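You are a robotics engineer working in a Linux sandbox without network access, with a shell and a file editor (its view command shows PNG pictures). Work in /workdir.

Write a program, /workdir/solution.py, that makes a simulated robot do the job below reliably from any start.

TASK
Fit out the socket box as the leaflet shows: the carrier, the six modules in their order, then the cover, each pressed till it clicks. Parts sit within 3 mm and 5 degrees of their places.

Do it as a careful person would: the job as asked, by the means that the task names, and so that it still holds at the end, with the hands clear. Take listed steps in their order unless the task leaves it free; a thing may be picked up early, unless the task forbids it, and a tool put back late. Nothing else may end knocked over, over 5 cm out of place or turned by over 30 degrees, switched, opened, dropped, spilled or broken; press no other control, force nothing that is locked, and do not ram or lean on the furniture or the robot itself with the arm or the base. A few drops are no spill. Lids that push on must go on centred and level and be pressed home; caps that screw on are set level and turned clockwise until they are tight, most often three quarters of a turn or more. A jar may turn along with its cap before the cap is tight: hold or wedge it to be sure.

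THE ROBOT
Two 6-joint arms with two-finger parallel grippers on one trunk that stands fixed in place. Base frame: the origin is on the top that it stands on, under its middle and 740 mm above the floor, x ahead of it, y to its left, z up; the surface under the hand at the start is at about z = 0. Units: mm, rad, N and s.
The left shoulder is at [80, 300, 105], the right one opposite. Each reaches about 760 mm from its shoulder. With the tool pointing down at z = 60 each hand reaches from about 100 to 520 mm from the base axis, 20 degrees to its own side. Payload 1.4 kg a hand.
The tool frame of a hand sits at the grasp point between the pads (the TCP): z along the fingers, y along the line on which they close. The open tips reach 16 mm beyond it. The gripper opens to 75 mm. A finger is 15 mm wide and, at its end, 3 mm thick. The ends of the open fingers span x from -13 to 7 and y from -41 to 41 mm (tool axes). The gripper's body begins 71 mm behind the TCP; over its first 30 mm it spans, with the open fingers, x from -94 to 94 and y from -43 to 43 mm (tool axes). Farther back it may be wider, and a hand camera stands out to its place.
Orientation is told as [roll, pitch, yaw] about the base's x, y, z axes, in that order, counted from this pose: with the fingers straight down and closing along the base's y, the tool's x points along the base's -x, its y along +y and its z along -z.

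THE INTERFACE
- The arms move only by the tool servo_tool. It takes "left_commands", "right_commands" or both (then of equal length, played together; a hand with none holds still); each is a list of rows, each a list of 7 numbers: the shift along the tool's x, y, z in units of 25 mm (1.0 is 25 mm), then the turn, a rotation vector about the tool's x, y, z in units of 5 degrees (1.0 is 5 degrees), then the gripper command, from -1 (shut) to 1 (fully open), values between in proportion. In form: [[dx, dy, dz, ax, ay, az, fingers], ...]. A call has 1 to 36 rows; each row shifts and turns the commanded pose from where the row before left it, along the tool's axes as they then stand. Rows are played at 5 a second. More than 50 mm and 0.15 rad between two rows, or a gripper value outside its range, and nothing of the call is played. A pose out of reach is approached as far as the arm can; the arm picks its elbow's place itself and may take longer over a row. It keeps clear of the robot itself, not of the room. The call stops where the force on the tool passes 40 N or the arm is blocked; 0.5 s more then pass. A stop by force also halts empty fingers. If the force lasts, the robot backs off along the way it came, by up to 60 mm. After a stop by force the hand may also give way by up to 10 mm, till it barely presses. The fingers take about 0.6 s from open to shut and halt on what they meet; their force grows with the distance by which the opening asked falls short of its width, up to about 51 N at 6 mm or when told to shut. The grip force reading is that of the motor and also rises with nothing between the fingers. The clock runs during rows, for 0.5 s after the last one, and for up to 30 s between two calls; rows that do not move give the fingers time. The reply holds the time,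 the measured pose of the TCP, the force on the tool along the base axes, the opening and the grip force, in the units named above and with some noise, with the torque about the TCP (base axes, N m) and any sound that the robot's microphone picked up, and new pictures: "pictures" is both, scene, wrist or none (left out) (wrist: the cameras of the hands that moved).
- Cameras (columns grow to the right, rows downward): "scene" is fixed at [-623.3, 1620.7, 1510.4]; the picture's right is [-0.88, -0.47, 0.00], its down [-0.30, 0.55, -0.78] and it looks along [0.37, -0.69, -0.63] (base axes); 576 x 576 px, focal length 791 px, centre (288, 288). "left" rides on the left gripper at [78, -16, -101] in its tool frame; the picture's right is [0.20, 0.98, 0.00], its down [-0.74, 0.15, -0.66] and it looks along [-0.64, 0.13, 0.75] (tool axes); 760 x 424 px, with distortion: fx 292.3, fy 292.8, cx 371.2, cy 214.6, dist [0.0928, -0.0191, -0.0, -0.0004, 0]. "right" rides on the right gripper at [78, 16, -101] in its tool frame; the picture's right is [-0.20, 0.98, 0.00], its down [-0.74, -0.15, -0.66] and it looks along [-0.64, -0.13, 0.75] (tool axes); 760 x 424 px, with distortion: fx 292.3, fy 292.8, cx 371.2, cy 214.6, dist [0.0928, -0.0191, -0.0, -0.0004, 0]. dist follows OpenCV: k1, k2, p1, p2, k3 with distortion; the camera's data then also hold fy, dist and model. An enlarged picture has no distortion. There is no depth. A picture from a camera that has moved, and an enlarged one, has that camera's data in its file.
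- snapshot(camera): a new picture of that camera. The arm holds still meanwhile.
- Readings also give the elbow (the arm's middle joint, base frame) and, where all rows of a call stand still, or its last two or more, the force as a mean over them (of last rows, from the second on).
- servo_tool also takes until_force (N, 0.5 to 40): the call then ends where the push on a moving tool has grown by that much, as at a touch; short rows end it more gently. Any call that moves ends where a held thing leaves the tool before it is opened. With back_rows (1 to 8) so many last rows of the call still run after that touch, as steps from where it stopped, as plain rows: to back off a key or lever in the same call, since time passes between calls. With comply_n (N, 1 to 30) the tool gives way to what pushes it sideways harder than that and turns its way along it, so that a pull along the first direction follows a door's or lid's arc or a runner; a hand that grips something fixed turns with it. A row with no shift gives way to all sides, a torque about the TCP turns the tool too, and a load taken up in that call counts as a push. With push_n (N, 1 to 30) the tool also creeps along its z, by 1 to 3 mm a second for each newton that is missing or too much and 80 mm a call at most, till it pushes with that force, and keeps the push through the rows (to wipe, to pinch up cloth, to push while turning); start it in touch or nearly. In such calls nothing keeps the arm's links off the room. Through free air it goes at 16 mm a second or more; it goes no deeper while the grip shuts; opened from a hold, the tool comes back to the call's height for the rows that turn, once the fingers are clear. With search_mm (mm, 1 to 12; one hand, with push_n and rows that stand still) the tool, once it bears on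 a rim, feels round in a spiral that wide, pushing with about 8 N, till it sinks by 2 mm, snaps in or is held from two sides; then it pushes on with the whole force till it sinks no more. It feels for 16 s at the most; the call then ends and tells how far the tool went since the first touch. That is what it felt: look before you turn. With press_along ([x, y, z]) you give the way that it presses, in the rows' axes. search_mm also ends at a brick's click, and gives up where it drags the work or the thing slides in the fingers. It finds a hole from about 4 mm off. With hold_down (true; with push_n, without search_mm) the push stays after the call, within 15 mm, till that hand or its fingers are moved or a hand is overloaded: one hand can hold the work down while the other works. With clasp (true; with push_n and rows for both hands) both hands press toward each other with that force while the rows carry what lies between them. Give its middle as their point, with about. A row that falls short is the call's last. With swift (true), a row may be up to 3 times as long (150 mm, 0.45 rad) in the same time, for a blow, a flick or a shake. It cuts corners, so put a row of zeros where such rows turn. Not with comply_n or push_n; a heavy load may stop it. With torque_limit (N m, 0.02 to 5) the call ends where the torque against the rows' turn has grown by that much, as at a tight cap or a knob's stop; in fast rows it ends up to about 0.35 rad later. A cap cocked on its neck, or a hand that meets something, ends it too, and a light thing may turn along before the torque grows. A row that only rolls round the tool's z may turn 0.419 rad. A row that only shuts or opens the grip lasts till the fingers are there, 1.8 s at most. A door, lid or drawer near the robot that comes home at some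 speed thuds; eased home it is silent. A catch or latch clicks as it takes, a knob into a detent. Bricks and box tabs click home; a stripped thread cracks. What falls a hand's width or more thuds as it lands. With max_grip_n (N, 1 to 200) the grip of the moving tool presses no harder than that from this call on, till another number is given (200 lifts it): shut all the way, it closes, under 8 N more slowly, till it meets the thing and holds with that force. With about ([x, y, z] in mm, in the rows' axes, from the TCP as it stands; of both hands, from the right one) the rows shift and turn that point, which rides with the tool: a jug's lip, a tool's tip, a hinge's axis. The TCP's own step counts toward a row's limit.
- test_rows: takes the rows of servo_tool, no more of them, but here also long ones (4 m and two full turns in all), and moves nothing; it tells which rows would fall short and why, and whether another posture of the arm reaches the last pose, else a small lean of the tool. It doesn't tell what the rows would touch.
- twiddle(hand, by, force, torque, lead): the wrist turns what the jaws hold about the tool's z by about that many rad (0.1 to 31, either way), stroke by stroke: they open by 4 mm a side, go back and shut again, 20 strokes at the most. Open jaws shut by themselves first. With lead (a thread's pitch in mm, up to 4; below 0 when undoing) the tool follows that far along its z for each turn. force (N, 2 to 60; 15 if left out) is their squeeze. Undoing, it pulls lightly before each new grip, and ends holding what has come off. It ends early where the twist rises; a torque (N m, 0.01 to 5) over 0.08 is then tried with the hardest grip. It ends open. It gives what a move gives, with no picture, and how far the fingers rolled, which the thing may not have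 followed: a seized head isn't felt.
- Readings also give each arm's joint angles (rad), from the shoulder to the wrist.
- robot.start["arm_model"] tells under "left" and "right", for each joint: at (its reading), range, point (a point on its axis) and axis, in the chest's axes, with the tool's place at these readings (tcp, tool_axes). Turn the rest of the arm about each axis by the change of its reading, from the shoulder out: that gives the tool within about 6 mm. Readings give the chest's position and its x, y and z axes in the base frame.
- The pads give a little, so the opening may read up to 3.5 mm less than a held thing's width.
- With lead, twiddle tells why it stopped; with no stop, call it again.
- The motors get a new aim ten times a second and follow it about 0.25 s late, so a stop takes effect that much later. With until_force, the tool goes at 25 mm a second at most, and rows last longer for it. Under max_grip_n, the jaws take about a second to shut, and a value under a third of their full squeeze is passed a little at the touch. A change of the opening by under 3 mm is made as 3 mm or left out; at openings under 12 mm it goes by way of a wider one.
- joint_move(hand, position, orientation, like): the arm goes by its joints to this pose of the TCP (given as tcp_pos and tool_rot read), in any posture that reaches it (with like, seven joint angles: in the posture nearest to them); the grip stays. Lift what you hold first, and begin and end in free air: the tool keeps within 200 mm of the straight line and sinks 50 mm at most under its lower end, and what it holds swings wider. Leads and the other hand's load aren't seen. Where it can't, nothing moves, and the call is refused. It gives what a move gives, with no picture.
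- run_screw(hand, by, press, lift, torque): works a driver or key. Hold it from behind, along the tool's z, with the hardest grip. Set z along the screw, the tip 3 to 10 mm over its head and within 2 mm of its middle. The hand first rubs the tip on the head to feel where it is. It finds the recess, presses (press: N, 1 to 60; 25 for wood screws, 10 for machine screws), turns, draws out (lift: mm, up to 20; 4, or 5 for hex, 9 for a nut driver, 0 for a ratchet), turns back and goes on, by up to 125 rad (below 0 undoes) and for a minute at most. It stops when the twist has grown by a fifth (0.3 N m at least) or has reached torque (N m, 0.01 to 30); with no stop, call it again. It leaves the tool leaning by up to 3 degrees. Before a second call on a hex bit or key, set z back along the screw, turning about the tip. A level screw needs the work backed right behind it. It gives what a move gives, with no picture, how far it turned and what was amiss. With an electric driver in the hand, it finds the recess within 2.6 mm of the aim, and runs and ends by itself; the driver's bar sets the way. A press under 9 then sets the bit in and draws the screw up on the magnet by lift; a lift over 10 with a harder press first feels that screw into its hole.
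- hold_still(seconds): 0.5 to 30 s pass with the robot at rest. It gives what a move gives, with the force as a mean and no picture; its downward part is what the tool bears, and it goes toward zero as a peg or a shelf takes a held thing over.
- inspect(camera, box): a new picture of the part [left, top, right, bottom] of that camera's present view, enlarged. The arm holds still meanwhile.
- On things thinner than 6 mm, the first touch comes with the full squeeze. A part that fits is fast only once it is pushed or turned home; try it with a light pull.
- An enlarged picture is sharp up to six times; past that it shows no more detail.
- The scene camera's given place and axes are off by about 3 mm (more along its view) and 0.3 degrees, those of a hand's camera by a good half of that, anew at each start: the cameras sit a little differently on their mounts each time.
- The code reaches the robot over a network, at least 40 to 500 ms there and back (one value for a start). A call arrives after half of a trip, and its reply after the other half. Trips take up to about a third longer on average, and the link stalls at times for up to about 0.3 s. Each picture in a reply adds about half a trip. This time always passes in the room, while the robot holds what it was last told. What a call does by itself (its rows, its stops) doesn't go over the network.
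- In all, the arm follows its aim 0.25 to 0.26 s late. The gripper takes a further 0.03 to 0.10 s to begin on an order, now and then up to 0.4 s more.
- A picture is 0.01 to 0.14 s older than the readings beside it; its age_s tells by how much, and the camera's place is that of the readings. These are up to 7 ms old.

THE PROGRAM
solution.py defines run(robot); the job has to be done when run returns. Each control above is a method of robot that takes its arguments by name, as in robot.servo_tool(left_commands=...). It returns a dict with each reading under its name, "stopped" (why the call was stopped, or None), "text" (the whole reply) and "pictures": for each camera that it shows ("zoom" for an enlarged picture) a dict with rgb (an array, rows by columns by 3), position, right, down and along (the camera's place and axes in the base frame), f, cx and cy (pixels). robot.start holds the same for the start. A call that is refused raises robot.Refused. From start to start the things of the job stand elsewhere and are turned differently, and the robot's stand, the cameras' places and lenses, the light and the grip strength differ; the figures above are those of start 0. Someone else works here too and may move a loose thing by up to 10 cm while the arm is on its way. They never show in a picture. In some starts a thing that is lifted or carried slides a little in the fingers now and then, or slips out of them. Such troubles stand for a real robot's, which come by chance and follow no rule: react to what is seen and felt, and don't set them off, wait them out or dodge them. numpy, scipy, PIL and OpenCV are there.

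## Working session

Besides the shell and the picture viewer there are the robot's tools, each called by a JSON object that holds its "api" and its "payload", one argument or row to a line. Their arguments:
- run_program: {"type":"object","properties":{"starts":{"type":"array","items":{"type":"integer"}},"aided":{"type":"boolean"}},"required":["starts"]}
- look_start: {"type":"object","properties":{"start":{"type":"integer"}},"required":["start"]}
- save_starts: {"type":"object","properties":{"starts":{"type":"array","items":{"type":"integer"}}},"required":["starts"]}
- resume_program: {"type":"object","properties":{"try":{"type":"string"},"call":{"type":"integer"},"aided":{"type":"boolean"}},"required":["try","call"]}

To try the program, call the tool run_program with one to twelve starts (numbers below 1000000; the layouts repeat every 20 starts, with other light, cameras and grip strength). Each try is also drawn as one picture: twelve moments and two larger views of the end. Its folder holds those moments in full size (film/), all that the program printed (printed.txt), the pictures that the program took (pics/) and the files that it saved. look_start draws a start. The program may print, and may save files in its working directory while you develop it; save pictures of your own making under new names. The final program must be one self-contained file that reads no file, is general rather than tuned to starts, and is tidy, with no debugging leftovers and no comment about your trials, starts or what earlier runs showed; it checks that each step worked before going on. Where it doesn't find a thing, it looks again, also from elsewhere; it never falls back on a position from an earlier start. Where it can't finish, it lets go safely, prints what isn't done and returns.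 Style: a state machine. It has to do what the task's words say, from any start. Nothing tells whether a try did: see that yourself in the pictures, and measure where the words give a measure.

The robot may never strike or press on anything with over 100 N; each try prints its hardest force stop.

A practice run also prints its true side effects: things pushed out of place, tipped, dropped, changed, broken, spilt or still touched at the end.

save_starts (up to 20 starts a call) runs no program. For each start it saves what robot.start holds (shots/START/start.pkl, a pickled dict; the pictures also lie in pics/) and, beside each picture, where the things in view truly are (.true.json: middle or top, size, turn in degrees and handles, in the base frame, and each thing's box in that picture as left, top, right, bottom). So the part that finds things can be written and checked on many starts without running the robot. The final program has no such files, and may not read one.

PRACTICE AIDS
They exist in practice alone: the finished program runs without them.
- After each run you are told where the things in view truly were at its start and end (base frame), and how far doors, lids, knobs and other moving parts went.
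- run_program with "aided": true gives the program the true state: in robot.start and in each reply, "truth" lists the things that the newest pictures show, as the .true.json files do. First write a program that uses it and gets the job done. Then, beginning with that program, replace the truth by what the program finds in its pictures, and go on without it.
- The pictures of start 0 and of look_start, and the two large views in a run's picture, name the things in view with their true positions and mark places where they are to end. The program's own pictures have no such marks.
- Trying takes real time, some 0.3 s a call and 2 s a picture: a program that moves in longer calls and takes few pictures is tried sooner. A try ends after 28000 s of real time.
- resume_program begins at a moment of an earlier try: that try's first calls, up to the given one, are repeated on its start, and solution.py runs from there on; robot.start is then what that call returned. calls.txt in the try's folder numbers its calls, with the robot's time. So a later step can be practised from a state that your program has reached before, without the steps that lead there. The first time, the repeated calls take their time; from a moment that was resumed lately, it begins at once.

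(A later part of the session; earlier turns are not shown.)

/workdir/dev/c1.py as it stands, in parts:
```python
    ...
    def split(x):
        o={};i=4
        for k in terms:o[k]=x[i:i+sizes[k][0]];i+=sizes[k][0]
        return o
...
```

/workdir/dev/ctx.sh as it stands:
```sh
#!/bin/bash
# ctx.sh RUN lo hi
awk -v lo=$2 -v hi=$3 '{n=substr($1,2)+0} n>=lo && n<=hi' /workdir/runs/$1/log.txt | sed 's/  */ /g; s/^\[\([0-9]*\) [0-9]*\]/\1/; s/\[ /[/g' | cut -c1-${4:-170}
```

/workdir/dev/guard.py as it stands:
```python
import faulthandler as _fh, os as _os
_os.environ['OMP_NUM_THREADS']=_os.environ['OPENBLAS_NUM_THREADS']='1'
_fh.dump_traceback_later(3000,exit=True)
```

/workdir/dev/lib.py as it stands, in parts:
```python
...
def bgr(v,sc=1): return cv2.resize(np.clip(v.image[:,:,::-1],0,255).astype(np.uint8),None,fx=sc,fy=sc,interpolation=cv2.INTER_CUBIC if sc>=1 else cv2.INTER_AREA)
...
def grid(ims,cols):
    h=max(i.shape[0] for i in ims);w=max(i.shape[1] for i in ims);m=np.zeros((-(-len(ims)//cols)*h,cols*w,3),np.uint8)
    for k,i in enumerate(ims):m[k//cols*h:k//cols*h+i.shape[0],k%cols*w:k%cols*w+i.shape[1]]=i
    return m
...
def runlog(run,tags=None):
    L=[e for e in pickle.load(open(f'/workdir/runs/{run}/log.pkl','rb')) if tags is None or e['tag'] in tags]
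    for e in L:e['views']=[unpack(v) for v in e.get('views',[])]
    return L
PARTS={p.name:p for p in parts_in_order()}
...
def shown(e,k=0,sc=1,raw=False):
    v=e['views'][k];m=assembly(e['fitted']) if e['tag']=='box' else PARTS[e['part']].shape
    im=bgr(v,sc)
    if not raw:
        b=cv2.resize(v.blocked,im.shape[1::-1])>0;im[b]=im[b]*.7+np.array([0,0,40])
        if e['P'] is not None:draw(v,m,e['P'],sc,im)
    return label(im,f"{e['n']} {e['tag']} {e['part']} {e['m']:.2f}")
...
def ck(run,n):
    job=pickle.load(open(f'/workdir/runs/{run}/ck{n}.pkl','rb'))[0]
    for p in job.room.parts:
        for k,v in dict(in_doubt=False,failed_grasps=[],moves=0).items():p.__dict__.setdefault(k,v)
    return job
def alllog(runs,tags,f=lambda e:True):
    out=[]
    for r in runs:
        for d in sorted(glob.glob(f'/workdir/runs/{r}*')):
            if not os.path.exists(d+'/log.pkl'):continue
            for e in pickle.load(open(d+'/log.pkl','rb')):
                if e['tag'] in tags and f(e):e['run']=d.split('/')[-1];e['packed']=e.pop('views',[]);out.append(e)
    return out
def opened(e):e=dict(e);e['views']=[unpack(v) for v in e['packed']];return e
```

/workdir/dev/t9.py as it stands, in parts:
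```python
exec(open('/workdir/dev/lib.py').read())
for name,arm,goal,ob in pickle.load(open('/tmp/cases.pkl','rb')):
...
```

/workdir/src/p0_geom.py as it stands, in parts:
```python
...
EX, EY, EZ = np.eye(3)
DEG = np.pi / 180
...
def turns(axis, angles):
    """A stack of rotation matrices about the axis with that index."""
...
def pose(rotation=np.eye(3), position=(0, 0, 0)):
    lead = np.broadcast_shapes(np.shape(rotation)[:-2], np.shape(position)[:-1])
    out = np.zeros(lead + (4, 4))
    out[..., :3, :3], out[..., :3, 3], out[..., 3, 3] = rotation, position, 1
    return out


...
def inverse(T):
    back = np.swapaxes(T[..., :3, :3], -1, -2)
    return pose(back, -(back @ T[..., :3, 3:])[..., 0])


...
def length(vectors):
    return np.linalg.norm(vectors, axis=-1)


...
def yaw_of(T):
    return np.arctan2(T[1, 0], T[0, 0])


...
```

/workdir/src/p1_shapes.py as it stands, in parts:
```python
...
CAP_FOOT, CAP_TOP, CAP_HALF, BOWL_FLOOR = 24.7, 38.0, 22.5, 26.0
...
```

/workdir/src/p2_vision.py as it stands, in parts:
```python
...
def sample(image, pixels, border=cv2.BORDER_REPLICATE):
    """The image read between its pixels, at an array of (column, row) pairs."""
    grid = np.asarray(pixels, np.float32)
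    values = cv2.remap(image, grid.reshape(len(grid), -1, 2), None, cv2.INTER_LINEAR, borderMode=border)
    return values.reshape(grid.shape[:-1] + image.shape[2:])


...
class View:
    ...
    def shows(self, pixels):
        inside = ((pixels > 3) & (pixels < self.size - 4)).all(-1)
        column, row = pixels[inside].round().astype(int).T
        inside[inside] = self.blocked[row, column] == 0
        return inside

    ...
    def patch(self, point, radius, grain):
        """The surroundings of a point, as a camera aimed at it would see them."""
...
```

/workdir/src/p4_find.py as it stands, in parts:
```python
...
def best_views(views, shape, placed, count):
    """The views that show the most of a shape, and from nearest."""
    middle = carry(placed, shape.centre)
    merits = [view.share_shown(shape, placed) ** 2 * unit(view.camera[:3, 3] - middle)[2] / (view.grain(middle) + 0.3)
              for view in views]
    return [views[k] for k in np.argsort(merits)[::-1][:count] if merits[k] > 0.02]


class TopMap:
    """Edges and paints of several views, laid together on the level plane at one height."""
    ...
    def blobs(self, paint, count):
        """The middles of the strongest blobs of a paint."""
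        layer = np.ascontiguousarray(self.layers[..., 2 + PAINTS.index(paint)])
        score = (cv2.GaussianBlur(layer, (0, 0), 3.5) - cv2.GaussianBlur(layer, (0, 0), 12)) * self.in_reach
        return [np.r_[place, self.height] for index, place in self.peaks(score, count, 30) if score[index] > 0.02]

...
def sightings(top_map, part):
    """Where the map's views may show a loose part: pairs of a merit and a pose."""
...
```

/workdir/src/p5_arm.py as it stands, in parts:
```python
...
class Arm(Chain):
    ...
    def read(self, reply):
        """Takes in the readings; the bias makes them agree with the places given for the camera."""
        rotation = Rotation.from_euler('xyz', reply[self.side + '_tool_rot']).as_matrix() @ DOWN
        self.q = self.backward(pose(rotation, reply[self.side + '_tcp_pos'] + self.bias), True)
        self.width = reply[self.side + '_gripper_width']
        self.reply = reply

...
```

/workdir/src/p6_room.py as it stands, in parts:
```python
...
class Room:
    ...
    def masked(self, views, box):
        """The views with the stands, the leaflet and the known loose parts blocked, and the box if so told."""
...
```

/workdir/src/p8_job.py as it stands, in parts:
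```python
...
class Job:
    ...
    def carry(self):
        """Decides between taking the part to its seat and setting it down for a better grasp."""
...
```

View /workdir/pics/a.png

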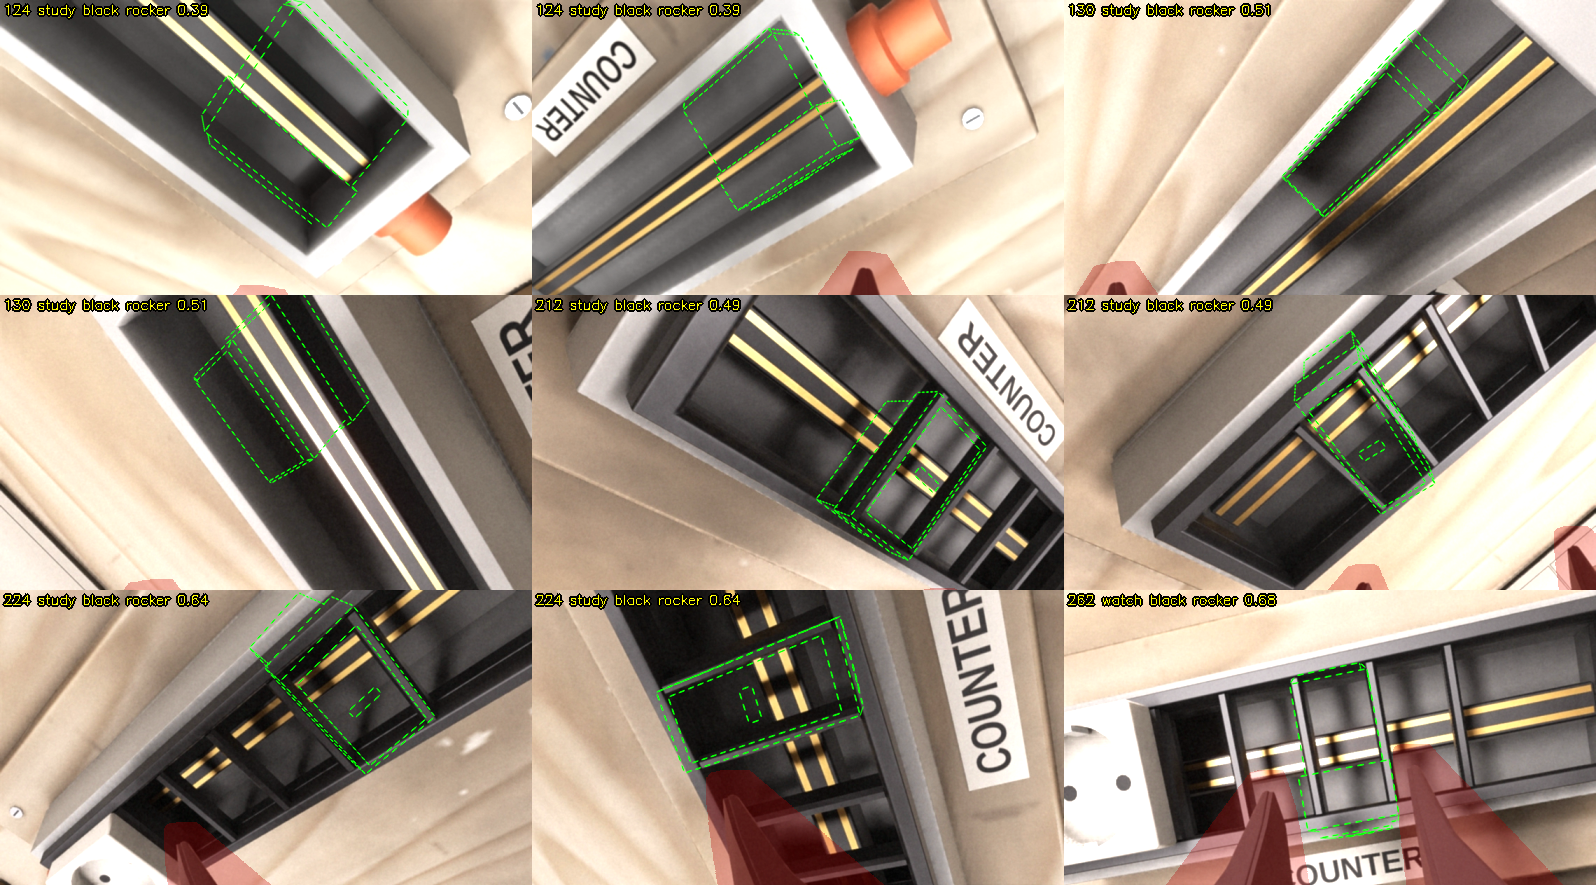

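```bash
cd /workdir; cat > /tmp/a.py <<'E'
exec(open('/workdir/dev/lib.py').read())
run='027_start57'
e=runlog(run,['survey'])[0];n=sorted(int(f.split('ck')[1][:-4]) for f in glob.glob(f'/workdir/runs/{run}/ck*'))[0]
job=ck(run,n);room=job.room;part=room.parts[2];part.pose=None
views=e['views'];tm=TopMap(room.masked(views,True),23)
print(e['truth']['black']['centre'],tm.blobs('dark',6))
for g in sightings(tm,part):print([(round(m,2),carry(P,part.shape.centre)) for m,P in g])
c=np.array(e['truth']['black']['centre']);ims=[]
for v in best_views(tm.views,part.shape,pose(position=c-part.shape.centre),4):
    p=v.patch(c,60,.4);im=bgr(p);im[p.blocked>0]=im[p.blocked>0]*.6+np.array([0,60,0]);ims.append(im)
cv2.imwrite('pics/a.png',grid(ims,4))
E
python3 /tmp/a.py; dev/ctx.sh 027_start52 175 300 150 | grep -v "== " | head -40; dev/ctx.sh 027_start51 470 545 150 | grep -E "watch|hold|INTER|CHOICE"; grep "study red" runs/027_start51/log.txt
```

```text
[226.0, -246.0, 19.0] [array([ 227.5, -247.5,   23. ]), array([ 210. , -222.5,   23. ]), array([155. , 787.5,  23. ]), array([382.5, 730. ,  23. ]), array([ 520. , -257.5,   23. ]), array([187.5, 787.5,  23. ])]
[(np.float64(0.3), array([ 242.09, -253.47,   28.42])), (np.float64(0.32), array([ 243.19, -254.8 ,   29.61]))]
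[(np.float64(0.41), array([ 216.88, -209.79,   43.79])), (np.float64(0.32), array([ 217.94, -212.44,   41.38]))]
[(np.float64(0.38), array([165.93, 789.92,  39.18])), (np.float64(0.34), array([178.15, 794.87,  37.51]))]
[(np.float64(0.38), array([370.57, 735.67,  27.73])), (np.float64(0.39), array([368.57, 734.16,  30.2 ]))]
176 box carrier 0.74 [0. -0.7 -0.6 0.1 0. 0. ] 
176 over [0.2 0.4 0.9] [-0.2 0.1 9.1 -0.2 -0.1 -0.2] F [2.8, -2.4, 0.2] w 51.1
177 lowered False [0.8 0.5 3.4 0. -0.2 -0.1] F [1.6, -2.1, 3.2] w 51.1
178 pushed 8 False [0.7 0.1 2.8 -0.2 -0.1 -0.2] F [2.0, -1.0, 11.9] w 51.1
179 pushed 14 False [0.7 -0.6 2.3 -0.4 -0.1 -0.1] F [2.6, -1.9, 19.2] w 51.1
180 pushed 20 False [2. -1.7 0.9 -0.5 -0.4 -0.1] F [2.7, -2.6, 24.2] w 51.1
181 pushed 26 False [2.4 -1.9 0. -0.6 -0.5 -0.2] F [2.4, -1.7, 27.1] w 51.1
182 pushed 32 False [2.8 -1.8 -2.3 -1. -0.9 -0.2] F [1.2, -1.6, 30.7] w 51.1
183 lowered False [0.7 0.1 3.2 -0.1 -0.2 -0.2] F [-0.7, -0.8, 5.4] w 51.1
186 box carrier 0.74 [-2.7 0.3 -0.2 0. -0.1 -0.1] 
187 watch carrier 0.72 [2.1 -0.1 5.5 -1.9 -2.6 -0.3] [2.1 2.3 3.4] tilt 3/2 yaw 0
187 verify [5.1 -0.6 5.7 -1.9 -2.6 -0.2]
188 CHOICE carrier left cost 0.8 lean 10 tool tilt 8 seat 0.23634136871201405
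191 watch carrier 0.74 [-0.8 0.9 -1.5 1.5 0.7 -0.3] [2.9 1.5 1.9] tilt 2/2 yaw -0
194 watch carrier 0.72 [0.7 -0.6 1.1 0.2 -0.6 0.3] [2.2 2.1 3. ] tilt 3/2 yaw -0
196 down [-0.2 0.4 -0. ]
197 grip 50.8 51.8
199 hold carrier 0.74 0.59 [-0.9 0.7 -1.4 0.3 0.6 -0.3] inhand [1.9 0.5 19.3] [0.3 -57.3 -0.1]
201 box carrier 0.72 [0.1 2. 0. -0. 0. -0.3] 
203 box carrier 0.77 [-0.1 -0.8 -0.1 -0.1 -0. 0.2] 
204 hold carrier 0.76 0.76 [0.1 0. 0.1 -0.1 -0. 0. ] inhand [1.9 0.5 19.2] [0.3 -57.3 -0.2]
206 box carrier 0.87 [-0. 0.4 -0.1 0. -0. -0.1] 
207 hold carrier 0.75 0.75 [0. 0. 0. 0. -0. -0.] inhand [2. 0.5 19.2] [0.3 -57.3 -0.1]
207 over [0.3 1.5 0.5] [-0.1 -0.9 26.6 -0. -0.1 0.3] F [-4.3, 2.5, -2.7] w 50.8
208 box carrier 0.86 [0. 0. -0.1 0. -0. 0. ] 
209 hold carrier 0.74 0.75 [0. 0. 0. 0.1 -0. -0. ] inhand [2. 0.5 19.2] [0.3 -57.3 -0. ]
209 over [0.3 1.5 18.4] [-0.2 -0.9 26.8 -0. -0.1 0.4] F [-4.3, 2.5, -2.7] w 50.8
215 box carrier 0.70 [0.1 -0.9 -0.3 0.1 0. 0.1] 
216 hold carrier 0.71 0.70 [0.6 -0.1 0.7 -0.3 -0.3 -0.1] inhand [2.5 0.6 18.4] [0.3 -57.3 -0.4]
216 over [0.1 0.6 0.7] [0.1 0.5 8.2 -0.1 -0.2 -0.1] F [-0.9, 1.1, -3.6] w 50.8
217 lowered False [0.5 -0.4 2.3 -0. -0.2 0.2] F [3.3, -2.0, 7.1] w 50.8
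218 pushed 8 False [0.6 -1.1 1.6 -0.3 -0.2 0.1] F [1.0, -1.1, 12.4] w 50.8
219 pushed 14 False [0.9 -1.3 1.1 -0.4 -0.3 0.1] F [1.1, -1.3, 19.4] w 50.8
220 TEXT None heard: snap
220 pushed 20 True [2.2 -2.5 -1.5 -0.6 -0.4 0.1] F [1.0, -2.0, 23.9] w 50.8
221 lowered True [0.3 -0.6 1.3 -0.1 -0.1 0.2] F [1.0, -0.6, 0.9] w 50.8
224 INTERRUPTED the white socket is out of reach
228 study white 0.47 [-79.9 321.7 25.3] tilt 176/22 yaw 2
228 INTERRUPTED the white socket is out of reach
232 study white 0.45 [-81.2 317.6 29.9] tilt 175/22 yaw 0
487 CHOICE red socket left cost 1.1 lean 20 tool tilt 21 seat 0.2849099846525206
490 watch red 0.75 [1.3 2.2 2.7 0.8 -1. -0.1] [0.4 -2.3 2.8] tilt 0/0 yaw 0
493 watch red 0.72 [0.8 -1.1 -0.2 0.2 -0.4 -0.1] [0.4 -1. 2.6] tilt 1/0 yaw 0
501 hold red 0.78 0.37 [-1.5 0.1 1.3 -0.1 0.9 0.3] inhand [4.9 -0.3 24.6] [-0.2 -57.3 0. ]
504 hold red 0.79 0.79 [0.1 0. 0.1 -0.1 -0. 0.1] inhand [4.9 -0.3 24.5] [-0.2 -57.3 -0.1]
504 INTERRUPTED the red socket is held crosswise
506 hold red 0.79 0.78 [-0.1 0.2 0.1 0.2 0.2 -0.1] inhand [5.1 -0.4 24.3] [57.3 -0.2 0.1]
512 watch red 0.74 [-0.1 -0.2 0.6 0.9 -0.1 0.3] [0.1 -1.1 1.5] tilt 1/0 yaw -90
512 CHOICE red socket left cost 0.5 lean 10 tool tilt 9 seat 0.2805546432453455
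515 watch red 0.75 [-0.6 -0.8 -1. 0.1 -0. 0. ] [0.5 -0.2 0.5] tilt 1/0 yaw 0
518 watch red 0.76 [0.5 1. -0.2 -0.1 0.2 -0.3] [0.2 -1.3 0.4] tilt 1/0 yaw -0
523 hold red 0.76 0.69 [0.1 -0.2 -0.3 -0. 0.9 -0.1] inhand [2.8 -0.2 24.1] [0.2 -57.3 -0. ]
526 hold red 0.77 0.77 [-0.1 -0. -0.1 -0.1 0.1 0.1] inhand [2.8 -0.2 24.2] [0.1 -57.3 -0.1]
545 CHOICE cover left cost 1.6 lean 20 tool tilt 19 seat 0.18958308495526122
[110 31] study red 0.71  [ 2.8 -1.1  0.1] tilt 1/0 yaw 0
```

View /workdir/pics/a.png

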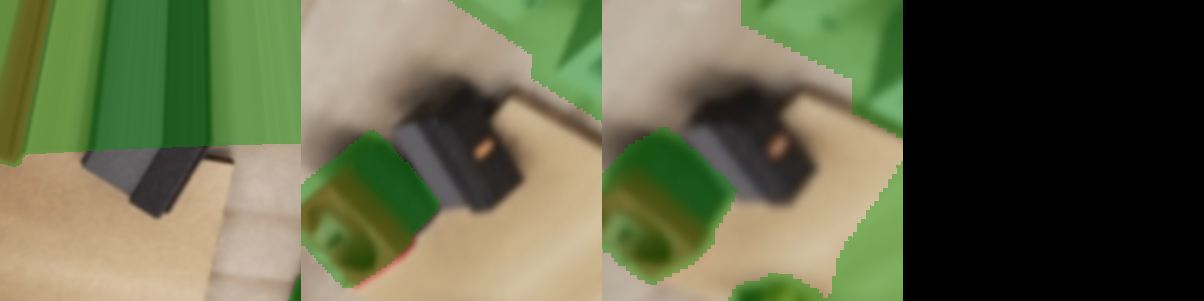

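```bash
cd /workdir; nproc; cat > /tmp/a.py <<'E'
exec(open('/workdir/dev/lib.py').read())
def dk(views,part,placed):
    out=[]
    for view, (k, axis) in product(views, enumerate((EX, EY))):
        eye = carry(inverse(placed), view.camera[:3, 3])
        for hole in (BOWL_FLOOR * EZ + side * 9.5 * axis for side in (1, -1)):
            mouth = hole + (eye - hole) * (CAP_TOP - BOWL_FLOOR) / (eye[2] - BOWL_FLOOR)
            ring = turns(2, np.arange(8) * np.pi / 4) @ EX
            pixels = view.pixels(carry(placed, np.vstack([hole + ring, hole + 4.5 * ring])))
            if eye[2] > 60 and length(mouth[:2]) < 18 and view.shows(pixels).all():
                light = np.log(sample(view.image, pixels).max(1) + 10)
                out.append((k,round(float(np.median(light[8:]) - np.median(light[:8])),2)))
    return out
L=alllog(['022','024','027'],['hold','watch','study'],lambda e:'socket' in e['part'] and e['m']>.45 and e['P'] is not None)
R=[];ims=[]
for e in L:
    t=e['truth'].get(e['part'].split()[0])
    if not t or t['tilt']>50 or length(carry(e['P'],PARTS[e['part']].shape.centre)-t['centre'])>12:continue
    cross=abs((yaw_of(e['P'])/DEG-t['yaw']+90)%180-90)>45
    e=opened(e);o=dk(e['views'],PARTS[e['part']],e['P']);d=sum(v*(1 if k==cross else -1) for k,v in o)
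    R.append((d,e['run'],e['n'],e['tag'],e['part'],cross,o))
    if d<.3 and len(ims)<12:ims.append(shown(e,0,.5))
R.sort(key=lambda r:r[0]);print(len(R),np.percentile([r[0] for r in R],[1,5,10,25,50]))
for r in R[:22]:print(r)
print([r for r in R if r[5]][:8])
cv2.imwrite('pics/a.png',grid(ims,4))
E
python3 /tmp/a.py
```

```text
2
528 [-0.05  0.    0.36  0.87  1.97]
(-0.49, '027_start51', 504, 'hold', 'red socket', np.False_, [(0, 0.13), (1, 0.43), (1, 0.19)])
(-0.18000000000000005, '024_start46', 562, 'hold', 'red socket', np.False_, [(0, 0.3), (1, 0.34), (1, 0.14)])
(-0.12000000000000001, '027_start51', 506, 'hold', 'red socket', np.True_, [(0, 0.23), (1, 0.11)])
(-0.08, '022_start12', 581, 'hold', 'red socket', np.False_, [(0, 0.01), (1, 0.09), (1, 0.0)])
(-0.07, '027_start51', 526, 'hold', 'red socket', np.False_, [(0, -0.07), (1, -0.04), (1, 0.04)])
(-0.049999999999999996, '024_start45', 529, 'hold', 'red socket', np.False_, [(0, -0.06), (1, 0.03), (1, -0.04)])
(-0.04, '022_start12', 578, 'hold', 'red socket', np.False_, [(0, -0.0), (1, 0.08), (1, -0.04)])
(-0.04, '022_start12', 587, 'hold', 'red socket', np.False_, [(0, -0.04), (1, 0.03), (1, -0.03)])
(-0.039999999999999994, '022_start33', 554, 'hold', 'red socket', np.False_, [(0, -0.06), (1, -0.05), (1, 0.03)])
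(-0.03, '024_start45', 520, 'hold', 'red socket', np.False_, [(0, -0.03), (1, 0.02), (1, -0.02)])
(-0.01, '022_start33', 548, 'hold', 'red socket', np.False_, [(0, -0.02), (1, -0.02), (1, 0.01)])
(-1.734723475976807e-18, '022_start33', 551, 'hold', 'red socket', np.False_, [(0, 0.01), (1, -0.03), (1, 0.04)])
(0, '022_start12', 176, 'watch', 'white socket', np.False_, [])
(0, '022_start12', 182, 'hold', 'white socket', np.False_, [])
(0, '022_start12', 184, 'hold', 'white socket', np.False_, [])
(0, '022_start18', 209, 'watch', 'white socket', np.False_, [])
(0, '022_start18', 214, 'hold', 'white socket', np.False_, [])
(0, '022_start18', 216, 'hold', 'white socket', np.False_, [])
(0.0, '022_start33', 545, 'hold', 'red socket', np.False_, [(0, -0.0), (1, -0.05), (1, 0.05)])
(0, '024_start38', 177, 'watch', 'white socket', np.False_, [])
(0, '024_start38', 185, 'hold', 'white socket', np.False_, [])
(0, '024_start38', 187, 'hold', 'white socket', np.False_, [])
[(-0.12000000000000001, '027_start51', 506, 'hold', 'red socket', np.True_, [(0, 0.23), (1, 0.11)]), (0.52, '027_start51', 512, 'watch', 'red socket', np.True_, [(0, -0.04), (0, -0.01), (1, 0.47)])]
```

View /workdir/pics/a.png

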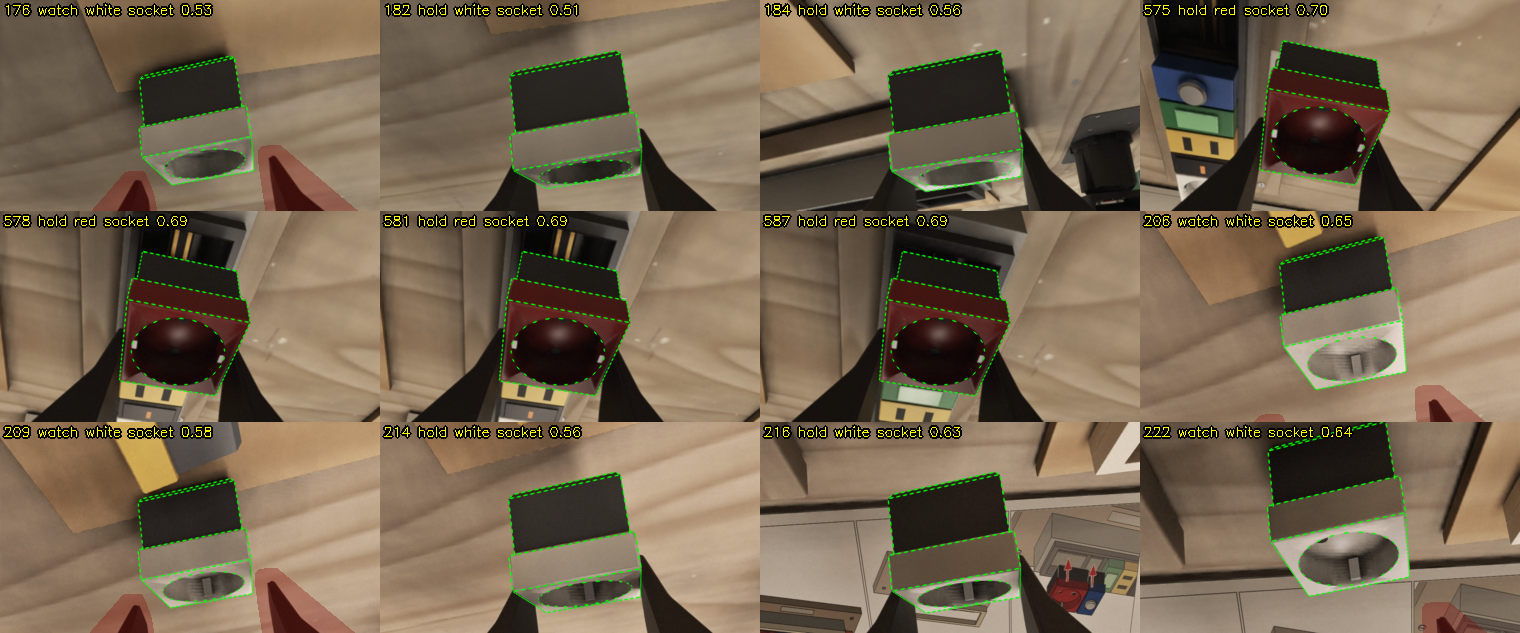

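```bash
cd /workdir; ls; wc -l src/*; cat build.sh final.sh; cat src/p0*.py src/p1*.py
```

```text
__pycache__
build.sh
dev
final.sh
mont.py
pics
runs
shots
solution.py
src
start0
tools_view.py
    98 src/p0_geom.py
   233 src/p1_shapes.py
   253 src/p2_vision.py
   210 src/p3_kin.py
   308 src/p4_find.py
   205 src/p5_arm.py
   118 src/p6_room.py
   160 src/p7_plan.py
   548 src/p8_job.py
    18 src/p9_run.py
  2151 total
#!/bin/bash
cd /workdir; (cat dev/guard.py src/p*.py; for f in "$@"; do cat dev/$f; done) > solution.py; python3 -m py_compile solution.py
#!/bin/bash
cd /workdir; cat src/p*.py | python3 -c "
import sys,re
s=sys.stdin.read()
s=s.replace('    def note(self, *what):\n        pass\n\n','')
sys.stdout.write(re.sub(r'(?m)^ *self\.note\(.*\n','',s))" > solution.py; python3 -m py_compile solution.py
"""Fits out the socket box: the carrier, the six modules in the leaflet's order, the cover.

Things are found by fitting edge models to the pictures. The box serves as the target on
which both arms are calibrated. A planner picks grasps, and where needed stands a part up
or passes it to the other arm by way of the table. Each part is steered over its place by
the hand camera and pressed till it clicks. Units are mm and rad; poses are 4 x 4 matrices.
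"""
from copy import copy
from itertools import islice, product

import cv2
import numpy as np
from scipy.spatial import ConvexHull
from scipy.spatial.transform import Rotation

# ---------------------------------------------------------------- geometry

EX, EY, EZ = np.eye(3)
DEG = np.pi / 180
DOWN = np.diag([-1.0, 1.0, -1.0])
CORNERS = np.array(list(product((-1.0, 1.0), repeat=3)))
QUARTER_TURN = np.array([[0.0, -1, 0, 0], [1, 0, 0, 0], [0, 0, 1, 0], [0, 0, 0, 1]])
HALF_TURN = QUARTER_TURN @ QUARTER_TURN


def turn(vector):
    return cv2.Rodrigues(np.asarray(vector, float))[0]


def turn_of(matrix):
    return Rotation.from_matrix(matrix[..., :3, :3]).as_rotvec()


def turns(axis, angles):
    """A stack of rotation matrices about the axis with that index."""
    i, j = (axis + 1) % 3, (axis + 2) % 3
    out = np.zeros(np.shape(angles) + (3, 3))
    out[..., axis, axis] = 1
    out[..., i, i] = out[..., j, j] = np.cos(angles)
    out[..., j, i] = np.sin(angles)
    out[..., i, j] = -out[..., j, i]
    return out


def pose(rotation=np.eye(3), position=(0, 0, 0)):
    lead = np.broadcast_shapes(np.shape(rotation)[:-2], np.shape(position)[:-1])
    out = np.zeros(lead + (4, 4))
    out[..., :3, :3], out[..., :3, 3], out[..., 3, 3] = rotation, position, 1
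    return out


def shift(x=0.0, y=0.0, z=0.0):
    return pose(position=(x, y, z))


def flat_pose(x, y, z, yaw):
    return pose(turns(2, yaw), (x, y, z))


def inverse(T):
    back = np.swapaxes(T[..., :3, :3], -1, -2)
    return pose(back, -(back @ T[..., :3, 3:])[..., 0])


def carry(T, points):
    """The points moved by a pose, or by each of a stack of poses."""
    offset = T[..., :3, 3] if np.ndim(points) == 1 else T[..., None, :3, 3]
    return points @ np.swapaxes(T[..., :3, :3], -1, -2) + offset


def nudged(T, step, centre=np.zeros(3)):
    """T shifted and turned by a step in its own axes, about a point of its own."""
    rotation = turn(step[3:])
    return T @ pose(rotation, step[:3] + centre - rotation @ centre)


def step_between(A, B, centre=np.zeros(3)):
    """The step that nudges A to B."""
    D = inverse(A) @ B
    return np.concatenate([carry(D, centre) - centre, turn_of(D)], -1)


def length(vectors):
    return np.linalg.norm(vectors, axis=-1)


def unit(vectors):
    return vectors / np.maximum(length(vectors), 1e-9)[..., None]


def yaw_of(T):
    return np.arctan2(T[1, 0], T[0, 0])


def tilt_of(T):
    return np.arccos(np.clip(T[2, 2], -1, 1))


# ---------------------------------------------------------------- shapes of the things

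class Shape:
    """Edges to fit, blocks that hide them or can be hit, and spots of a known paint."""

    def __init__(self):
        self.lines, self.blocks, self.spots = [], [], []

    def line(self, a, b):
        self.lines.append((np.array(a, float), np.array(b, float)))

    def loop(self, points):
        for a, b in zip(points, np.roll(points, 1, axis=0)):
            self.line(a, b)

    def rect(self, a, b, z, x=0.0, y=0.0):
        self.loop([(x + i * a, y + j * b, z) for i, j in ((1, 1), (-1, 1), (-1, -1), (1, -1))])

    def circle(self, radius, z, x=0.0, y=0.0, sides=24):
        angles = np.arange(sides) * 2 * np.pi / sides
        radius /= np.cos(np.pi / sides)
        self.loop([(x + radius * np.cos(t), y + radius * np.sin(t), z) for t in angles])

    def posts(self, a, b, low, high, inset=0.0):
        for i, j in product((1, -1), repeat=2):
            self.line((i * (a - inset), j * (b - inset), low), (i * a, j * b, high))

    def block(self, a, b, low, high, x=0.0, y=0.0):
        self.blocks.append((x, y, (low + high) / 2, a, b, (high - low) / 2))

    def ring(self, a, b, inner_a, inner_b, low, high):
        for side in (1, -1):
            self.block(a, (b - inner_b) / 2, low, high, y=side * (b + inner_b) / 2)
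            self.block((a - inner_a) / 2, b, low, high, x=side * (a + inner_a) / 2)

    def paint(self, colour, xs, ys, zs):
        self.spots += [(colour, point) for point in product(xs, ys, zs)]

    def add(self, other, offset):
        self.lines += [(a + offset, b + offset) for a, b in other.lines]
        self.blocks += [(*(block[:3] + offset), *block[3:]) for block in other.solid]

    def finish(self, spacing):
        counts = [max(1, int(length(b - a) / spacing)) for a, b in self.lines]
        self.points = np.array([a + (b - a) * (k + 0.5) / n
                                for (a, b), n in zip(self.lines, counts) for k in range(n)])
        self.tangents = np.repeat([unit(b - a) for a, b in self.lines], counts, axis=0)
        self.solid = np.array(self.blocks)
        low = (self.solid[:, :3] - self.solid[:, 3:]).min(0)
        high = (self.solid[:, :3] + self.solid[:, 3:]).max(0)
        self.centre, self.half = (low + high) / 2, (high - low) / 2
        self.radius = length(self.half)
        self.corners = self.centre + CORNERS * self.half
        self.spot_paints = np.array([PAINTS.index(c) for c, _ in self.spots], int)
        self.spot_points = np.array([p for _, p in self.spots], float).reshape(-1, 3)
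        return self

    def hulls(self, placed):
        return [carry(placed, block[:3] + CORNERS * block[3:]) for block in self.solid]

    def hides(self, points, eye):
        """Which of the points lie behind a block, seen from the eye."""
        rays = unit(eye - points)
        rays = np.where(np.abs(rays) < 1e-9, 1e-9, rays)[:, None]
        middle = (self.solid[:, :3] - points[:, None]) / rays
        reach = (self.solid[:, 3:] - 0.02) / np.abs(rays)
        enter, leave = (middle - reach).max(2), (middle + reach).min(2)
        return (leave > np.maximum(enter, 0) + 0.25).any(1)


PAINTS = ['dark', 'white', 'red', 'yellow', 'green', 'blue', 'orange']
RIM, PLATE_TOP, CARRIER_TOP, COVER_TOP, BOARD_TOP = 58.0, 21.5, 14.0, 19.0, 9.0
CAP_FOOT, CAP_TOP, CAP_HALF, BOWL_FLOOR = 24.7, 38.0, 22.5, 26.0
SHEET = pose(turns(0, 60 * DEG), (0, -96, 2))


def box_shape():
    s = Shape()
    s.block(139.4, 59.4, 3, PLATE_TOP)
    s.rect(139.4, 59.4, PLATE_TOP)
    s.rect(139.4, 59.4, 3)
    s.posts(139.4, 59.4, 3, PLATE_TOP)
    s.ring(105, 30, 95.5, 25, PLATE_TOP, RIM)
    s.rect(105, 30, RIM)
    s.rect(95.5, 25, RIM)
    s.rect(105, 30, PLATE_TOP)
    s.posts(105, 30, PLATE_TOP, RIM)
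    for y in (2.4, 4.7, -2.4, -4.7):
        s.line((-95.5, y, RIM - 15.75), (95.5, y, RIM - 15.75))
    s.rect(35.4, 8.15, PLATE_TOP, y=-44.75)
    s.paint('orange', (-110, -116, -122), (-3, 3), (44,))
    return s.finish(4)


def carrier_shape():
    s, flange = Shape(), 5.7
    s.ring(98.5, 25.9, 92.1, 21.5, flange, CARRIER_TOP)
    s.ring(94, 23, 92.1, 21.5, 0, flange)
    for rect in ((98.5, 25.9, CARRIER_TOP), (98.5, 25.9, flange), (92.1, 21.5, CARRIER_TOP), (92.1, 21.5, 0), (94, 23, 0)):
        s.rect(*rect)
    s.posts(98.5, 25.9, flange, CARRIER_TOP)
    for x in np.arange(-2, 3) * 23.5:
        s.block(1.05, 21.5, flange, CARRIER_TOP, x=x)
        for side, z in product((1.05, -1.05), (flange, CARRIER_TOP)):
            s.line((x + side, -21.5, z), (x + side, 21.5, z))
        s.paint('dark', (x,), (-12, 0, 12), (CARRIER_TOP,))
    s.paint('dark', np.linspace(-90, 90, 10), (-23.7, 23.7), (CARRIER_TOP,))
    s.paint('dark', (-95, 95), (-12, 0, 12), (CARRIER_TOP,))
    return s.finish(3)


def cover_shape():
    s = Shape()
    s.ring(105, 30, 93.6, 23.4, 11, COVER_TOP)
    s.ring(105, 30, 100, 27, 0, 11)
    for rect in ((105, 30, COVER_TOP), (105, 30, 0), (93.6, 23.4, COVER_TOP), (93.6, 23.4, 11), (100, 27, 0)):
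        s.rect(*rect)
    s.posts(105, 30, 0, COVER_TOP)
    s.paint('white', np.linspace(-95, 95, 10), (-26.5, 26.5), (COVER_TOP,))
    s.paint('white', (-99, 99), (-14, 0, 14), (COVER_TOP,))
    return s.finish(3)


def module_shape(colour, half):
    """A coloured cap on a dark body with a bevelled foot, and what its kind has on top."""
    s, bevel, inset, brim = Shape(), 2.25, 1.5, 37.75
    a, b, body_a, body_b = half - 0.27, CAP_HALF - 0.25, half - 1.8, 20.5
    s.block(a, b, CAP_FOOT, brim)
    s.rect(a, b, CAP_FOOT)
    s.rect(a, b, brim)
    s.posts(a, b, CAP_FOOT, brim)
    s.block(body_a, body_b, bevel, CAP_FOOT)
    s.rect(body_a, body_b, bevel)
    s.posts(body_a, body_b, bevel, CAP_FOOT)
    s.block(body_a - inset, body_b - inset, 0, bevel)
    s.rect(body_a - inset, body_b - inset, 0)
    s.posts(body_a, body_b, 0, bevel, inset)
    if half == CAP_HALF:
        s.circle(18.75, CAP_TOP)
    elif colour == 'dark':
        s.block(8.8, 18.95, brim, 39.9)
        s.rect(8.8, 18.95, 39.9)
        s.rect(4.1, 1.6, 40.4)
    elif colour == 'yellow':
        for y in (9, -9):
            s.rect(6.6, 2.8, 38.15, y=y)
    elif colour == 'green':
        s.block(7.7, 13.05, brim, 39.3)
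        s.rect(7.7, 13.05, 39.3)
    else:
        s.block(5.5, 5.5, brim, 44)
        s.circle(8, 42.7, sides=12)
        s.circle(6.5, 44.2, sides=12)
    across, along = np.array([-0.5, 0.5]) * a, (-14, 0, 14)
    s.paint(colour, (-a, a), along, (30, 34))
    s.paint(colour, across, (-b, b), (32,))
    s.paint(colour, (-0.8 * a, 0.8 * a), (-18, 18), (40 if colour == 'dark' else CAP_TOP,))
    s.paint('dark', (-body_a, body_a), along, (7, 15))
    s.paint('dark', across, (-body_b, body_b), (11,))
    s.paint('dark', across, (-10, 10), (0,))
    return s.finish(2.5)


def board_shape(a, b):
    s = Shape()
    s.block(a, b, 0, BOARD_TOP)
    s.rect(a, b, BOARD_TOP)
    s.rect(a, b, 0)
    return s.finish(6)


def leaflet_shape():
    """The sheet's outline, its panels and the drawing from above, on the leaning stand."""
    s = Shape()
    s.block(210, 96, -2, -1)
    sheet = Shape()
    sheet.rect(210, 152.5, 0, y=152.5)
    sheet.rect(45.5, 19.7, 0, 151.5, 63)
    for u in (-100.3, 0, 100.3):
        sheet.line((u, 7, 0), (u, 272, 0))
    for t in (140, 272):
        sheet.line((-200, t, 0), (200, t, 0))
    s.lines = [(carry(SHEET, a), carry(SHEET, b)) for a, b in sheet.lines]
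    return s.finish(6)


class Part:
    """A part to fit: its shape, its seat in the box, and where it was last seen."""

    def __init__(self, name, shape, paint, seat, mouth, entry):
        """The part enters its place at the mouth's height over the seat, and clears all at the entry's."""
        self.name, self.shape, self.paint = name, shape, paint
        self.seat, self.mouth, self.entry = seat, mouth, entry
        self.frame = shape.half[0] > 50
        self.socket = not self.frame and shape.half[0] > 20
        self.snug = 4.0 if self.frame else 6.0 if self.socket else 10.5
        self.pose, self.in_doubt, self.fitted = None, False, False
        self.failed_grasps, self.moves, self.jams = [], 0, 0

    @property
    def middle(self):
        return carry(self.pose, self.shape.centre)

    def attitudes(self, leaning):
        """The ways a module can lie on a flat top, or also lean on something, in every direction."""
        rests = [(np.eye(3), np.pi / 2 if self.socket else np.pi), (turns(0, np.pi), np.pi)]
        for axis in (1,) if self.socket else (1, 0):
            tilts = (85,) if not leaning else (20, 45, 65, 85, 105) if axis else (20, 85)
            rests += [(turns(axis, tilt * DEG), 2 * np.pi) for tilt in tilts]
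        return [turns(2, yaw) @ rest for rest, span in rests for yaw in np.arange(0, span - 0.01, 11.25 * DEG)]

    def block(self, placed):
        """The block that the part takes up at a pose."""
        return placed @ shift(*self.shape.centre), self.shape.half

    def balls(self):
        """Balls (x, y, z, radius) that roughly fill the part."""
        centre, half = self.shape.centre, self.shape.half
        radius = min(half.min(), 13)
        steps = [np.linspace(radius - h, h - radius, int(np.ceil(h / radius - 0.2))) for h in half]
        return np.array([(*(centre + offset), radius + 1) for offset in product(*steps)])


def parts_in_order():
    """The parts as the leaflet orders them; the box's x runs from the gland to the far end."""
    modules = [('white socket', 'white', -70), ('black rocker', 'dark', -35.25), ('yellow charger', 'yellow', -11.75),
               ('green pilot light', 'green', 11.75), ('blue dimmer', 'blue', 35.25), ('red socket', 'red', 70)]
    return [Part('carrier', carrier_shape(), 'dark', shift(z=RIM - 6), 6, 30),
            *(Part(name, module_shape(paint, 22.5 if 'socket' in name else 11.25), paint, shift(x, 0, 41.5), 24.5, 46)
              for name, paint, x in modules),
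            Part('cover', cover_shape(), 'white', shift(z=RIM), 9, 36)]
```

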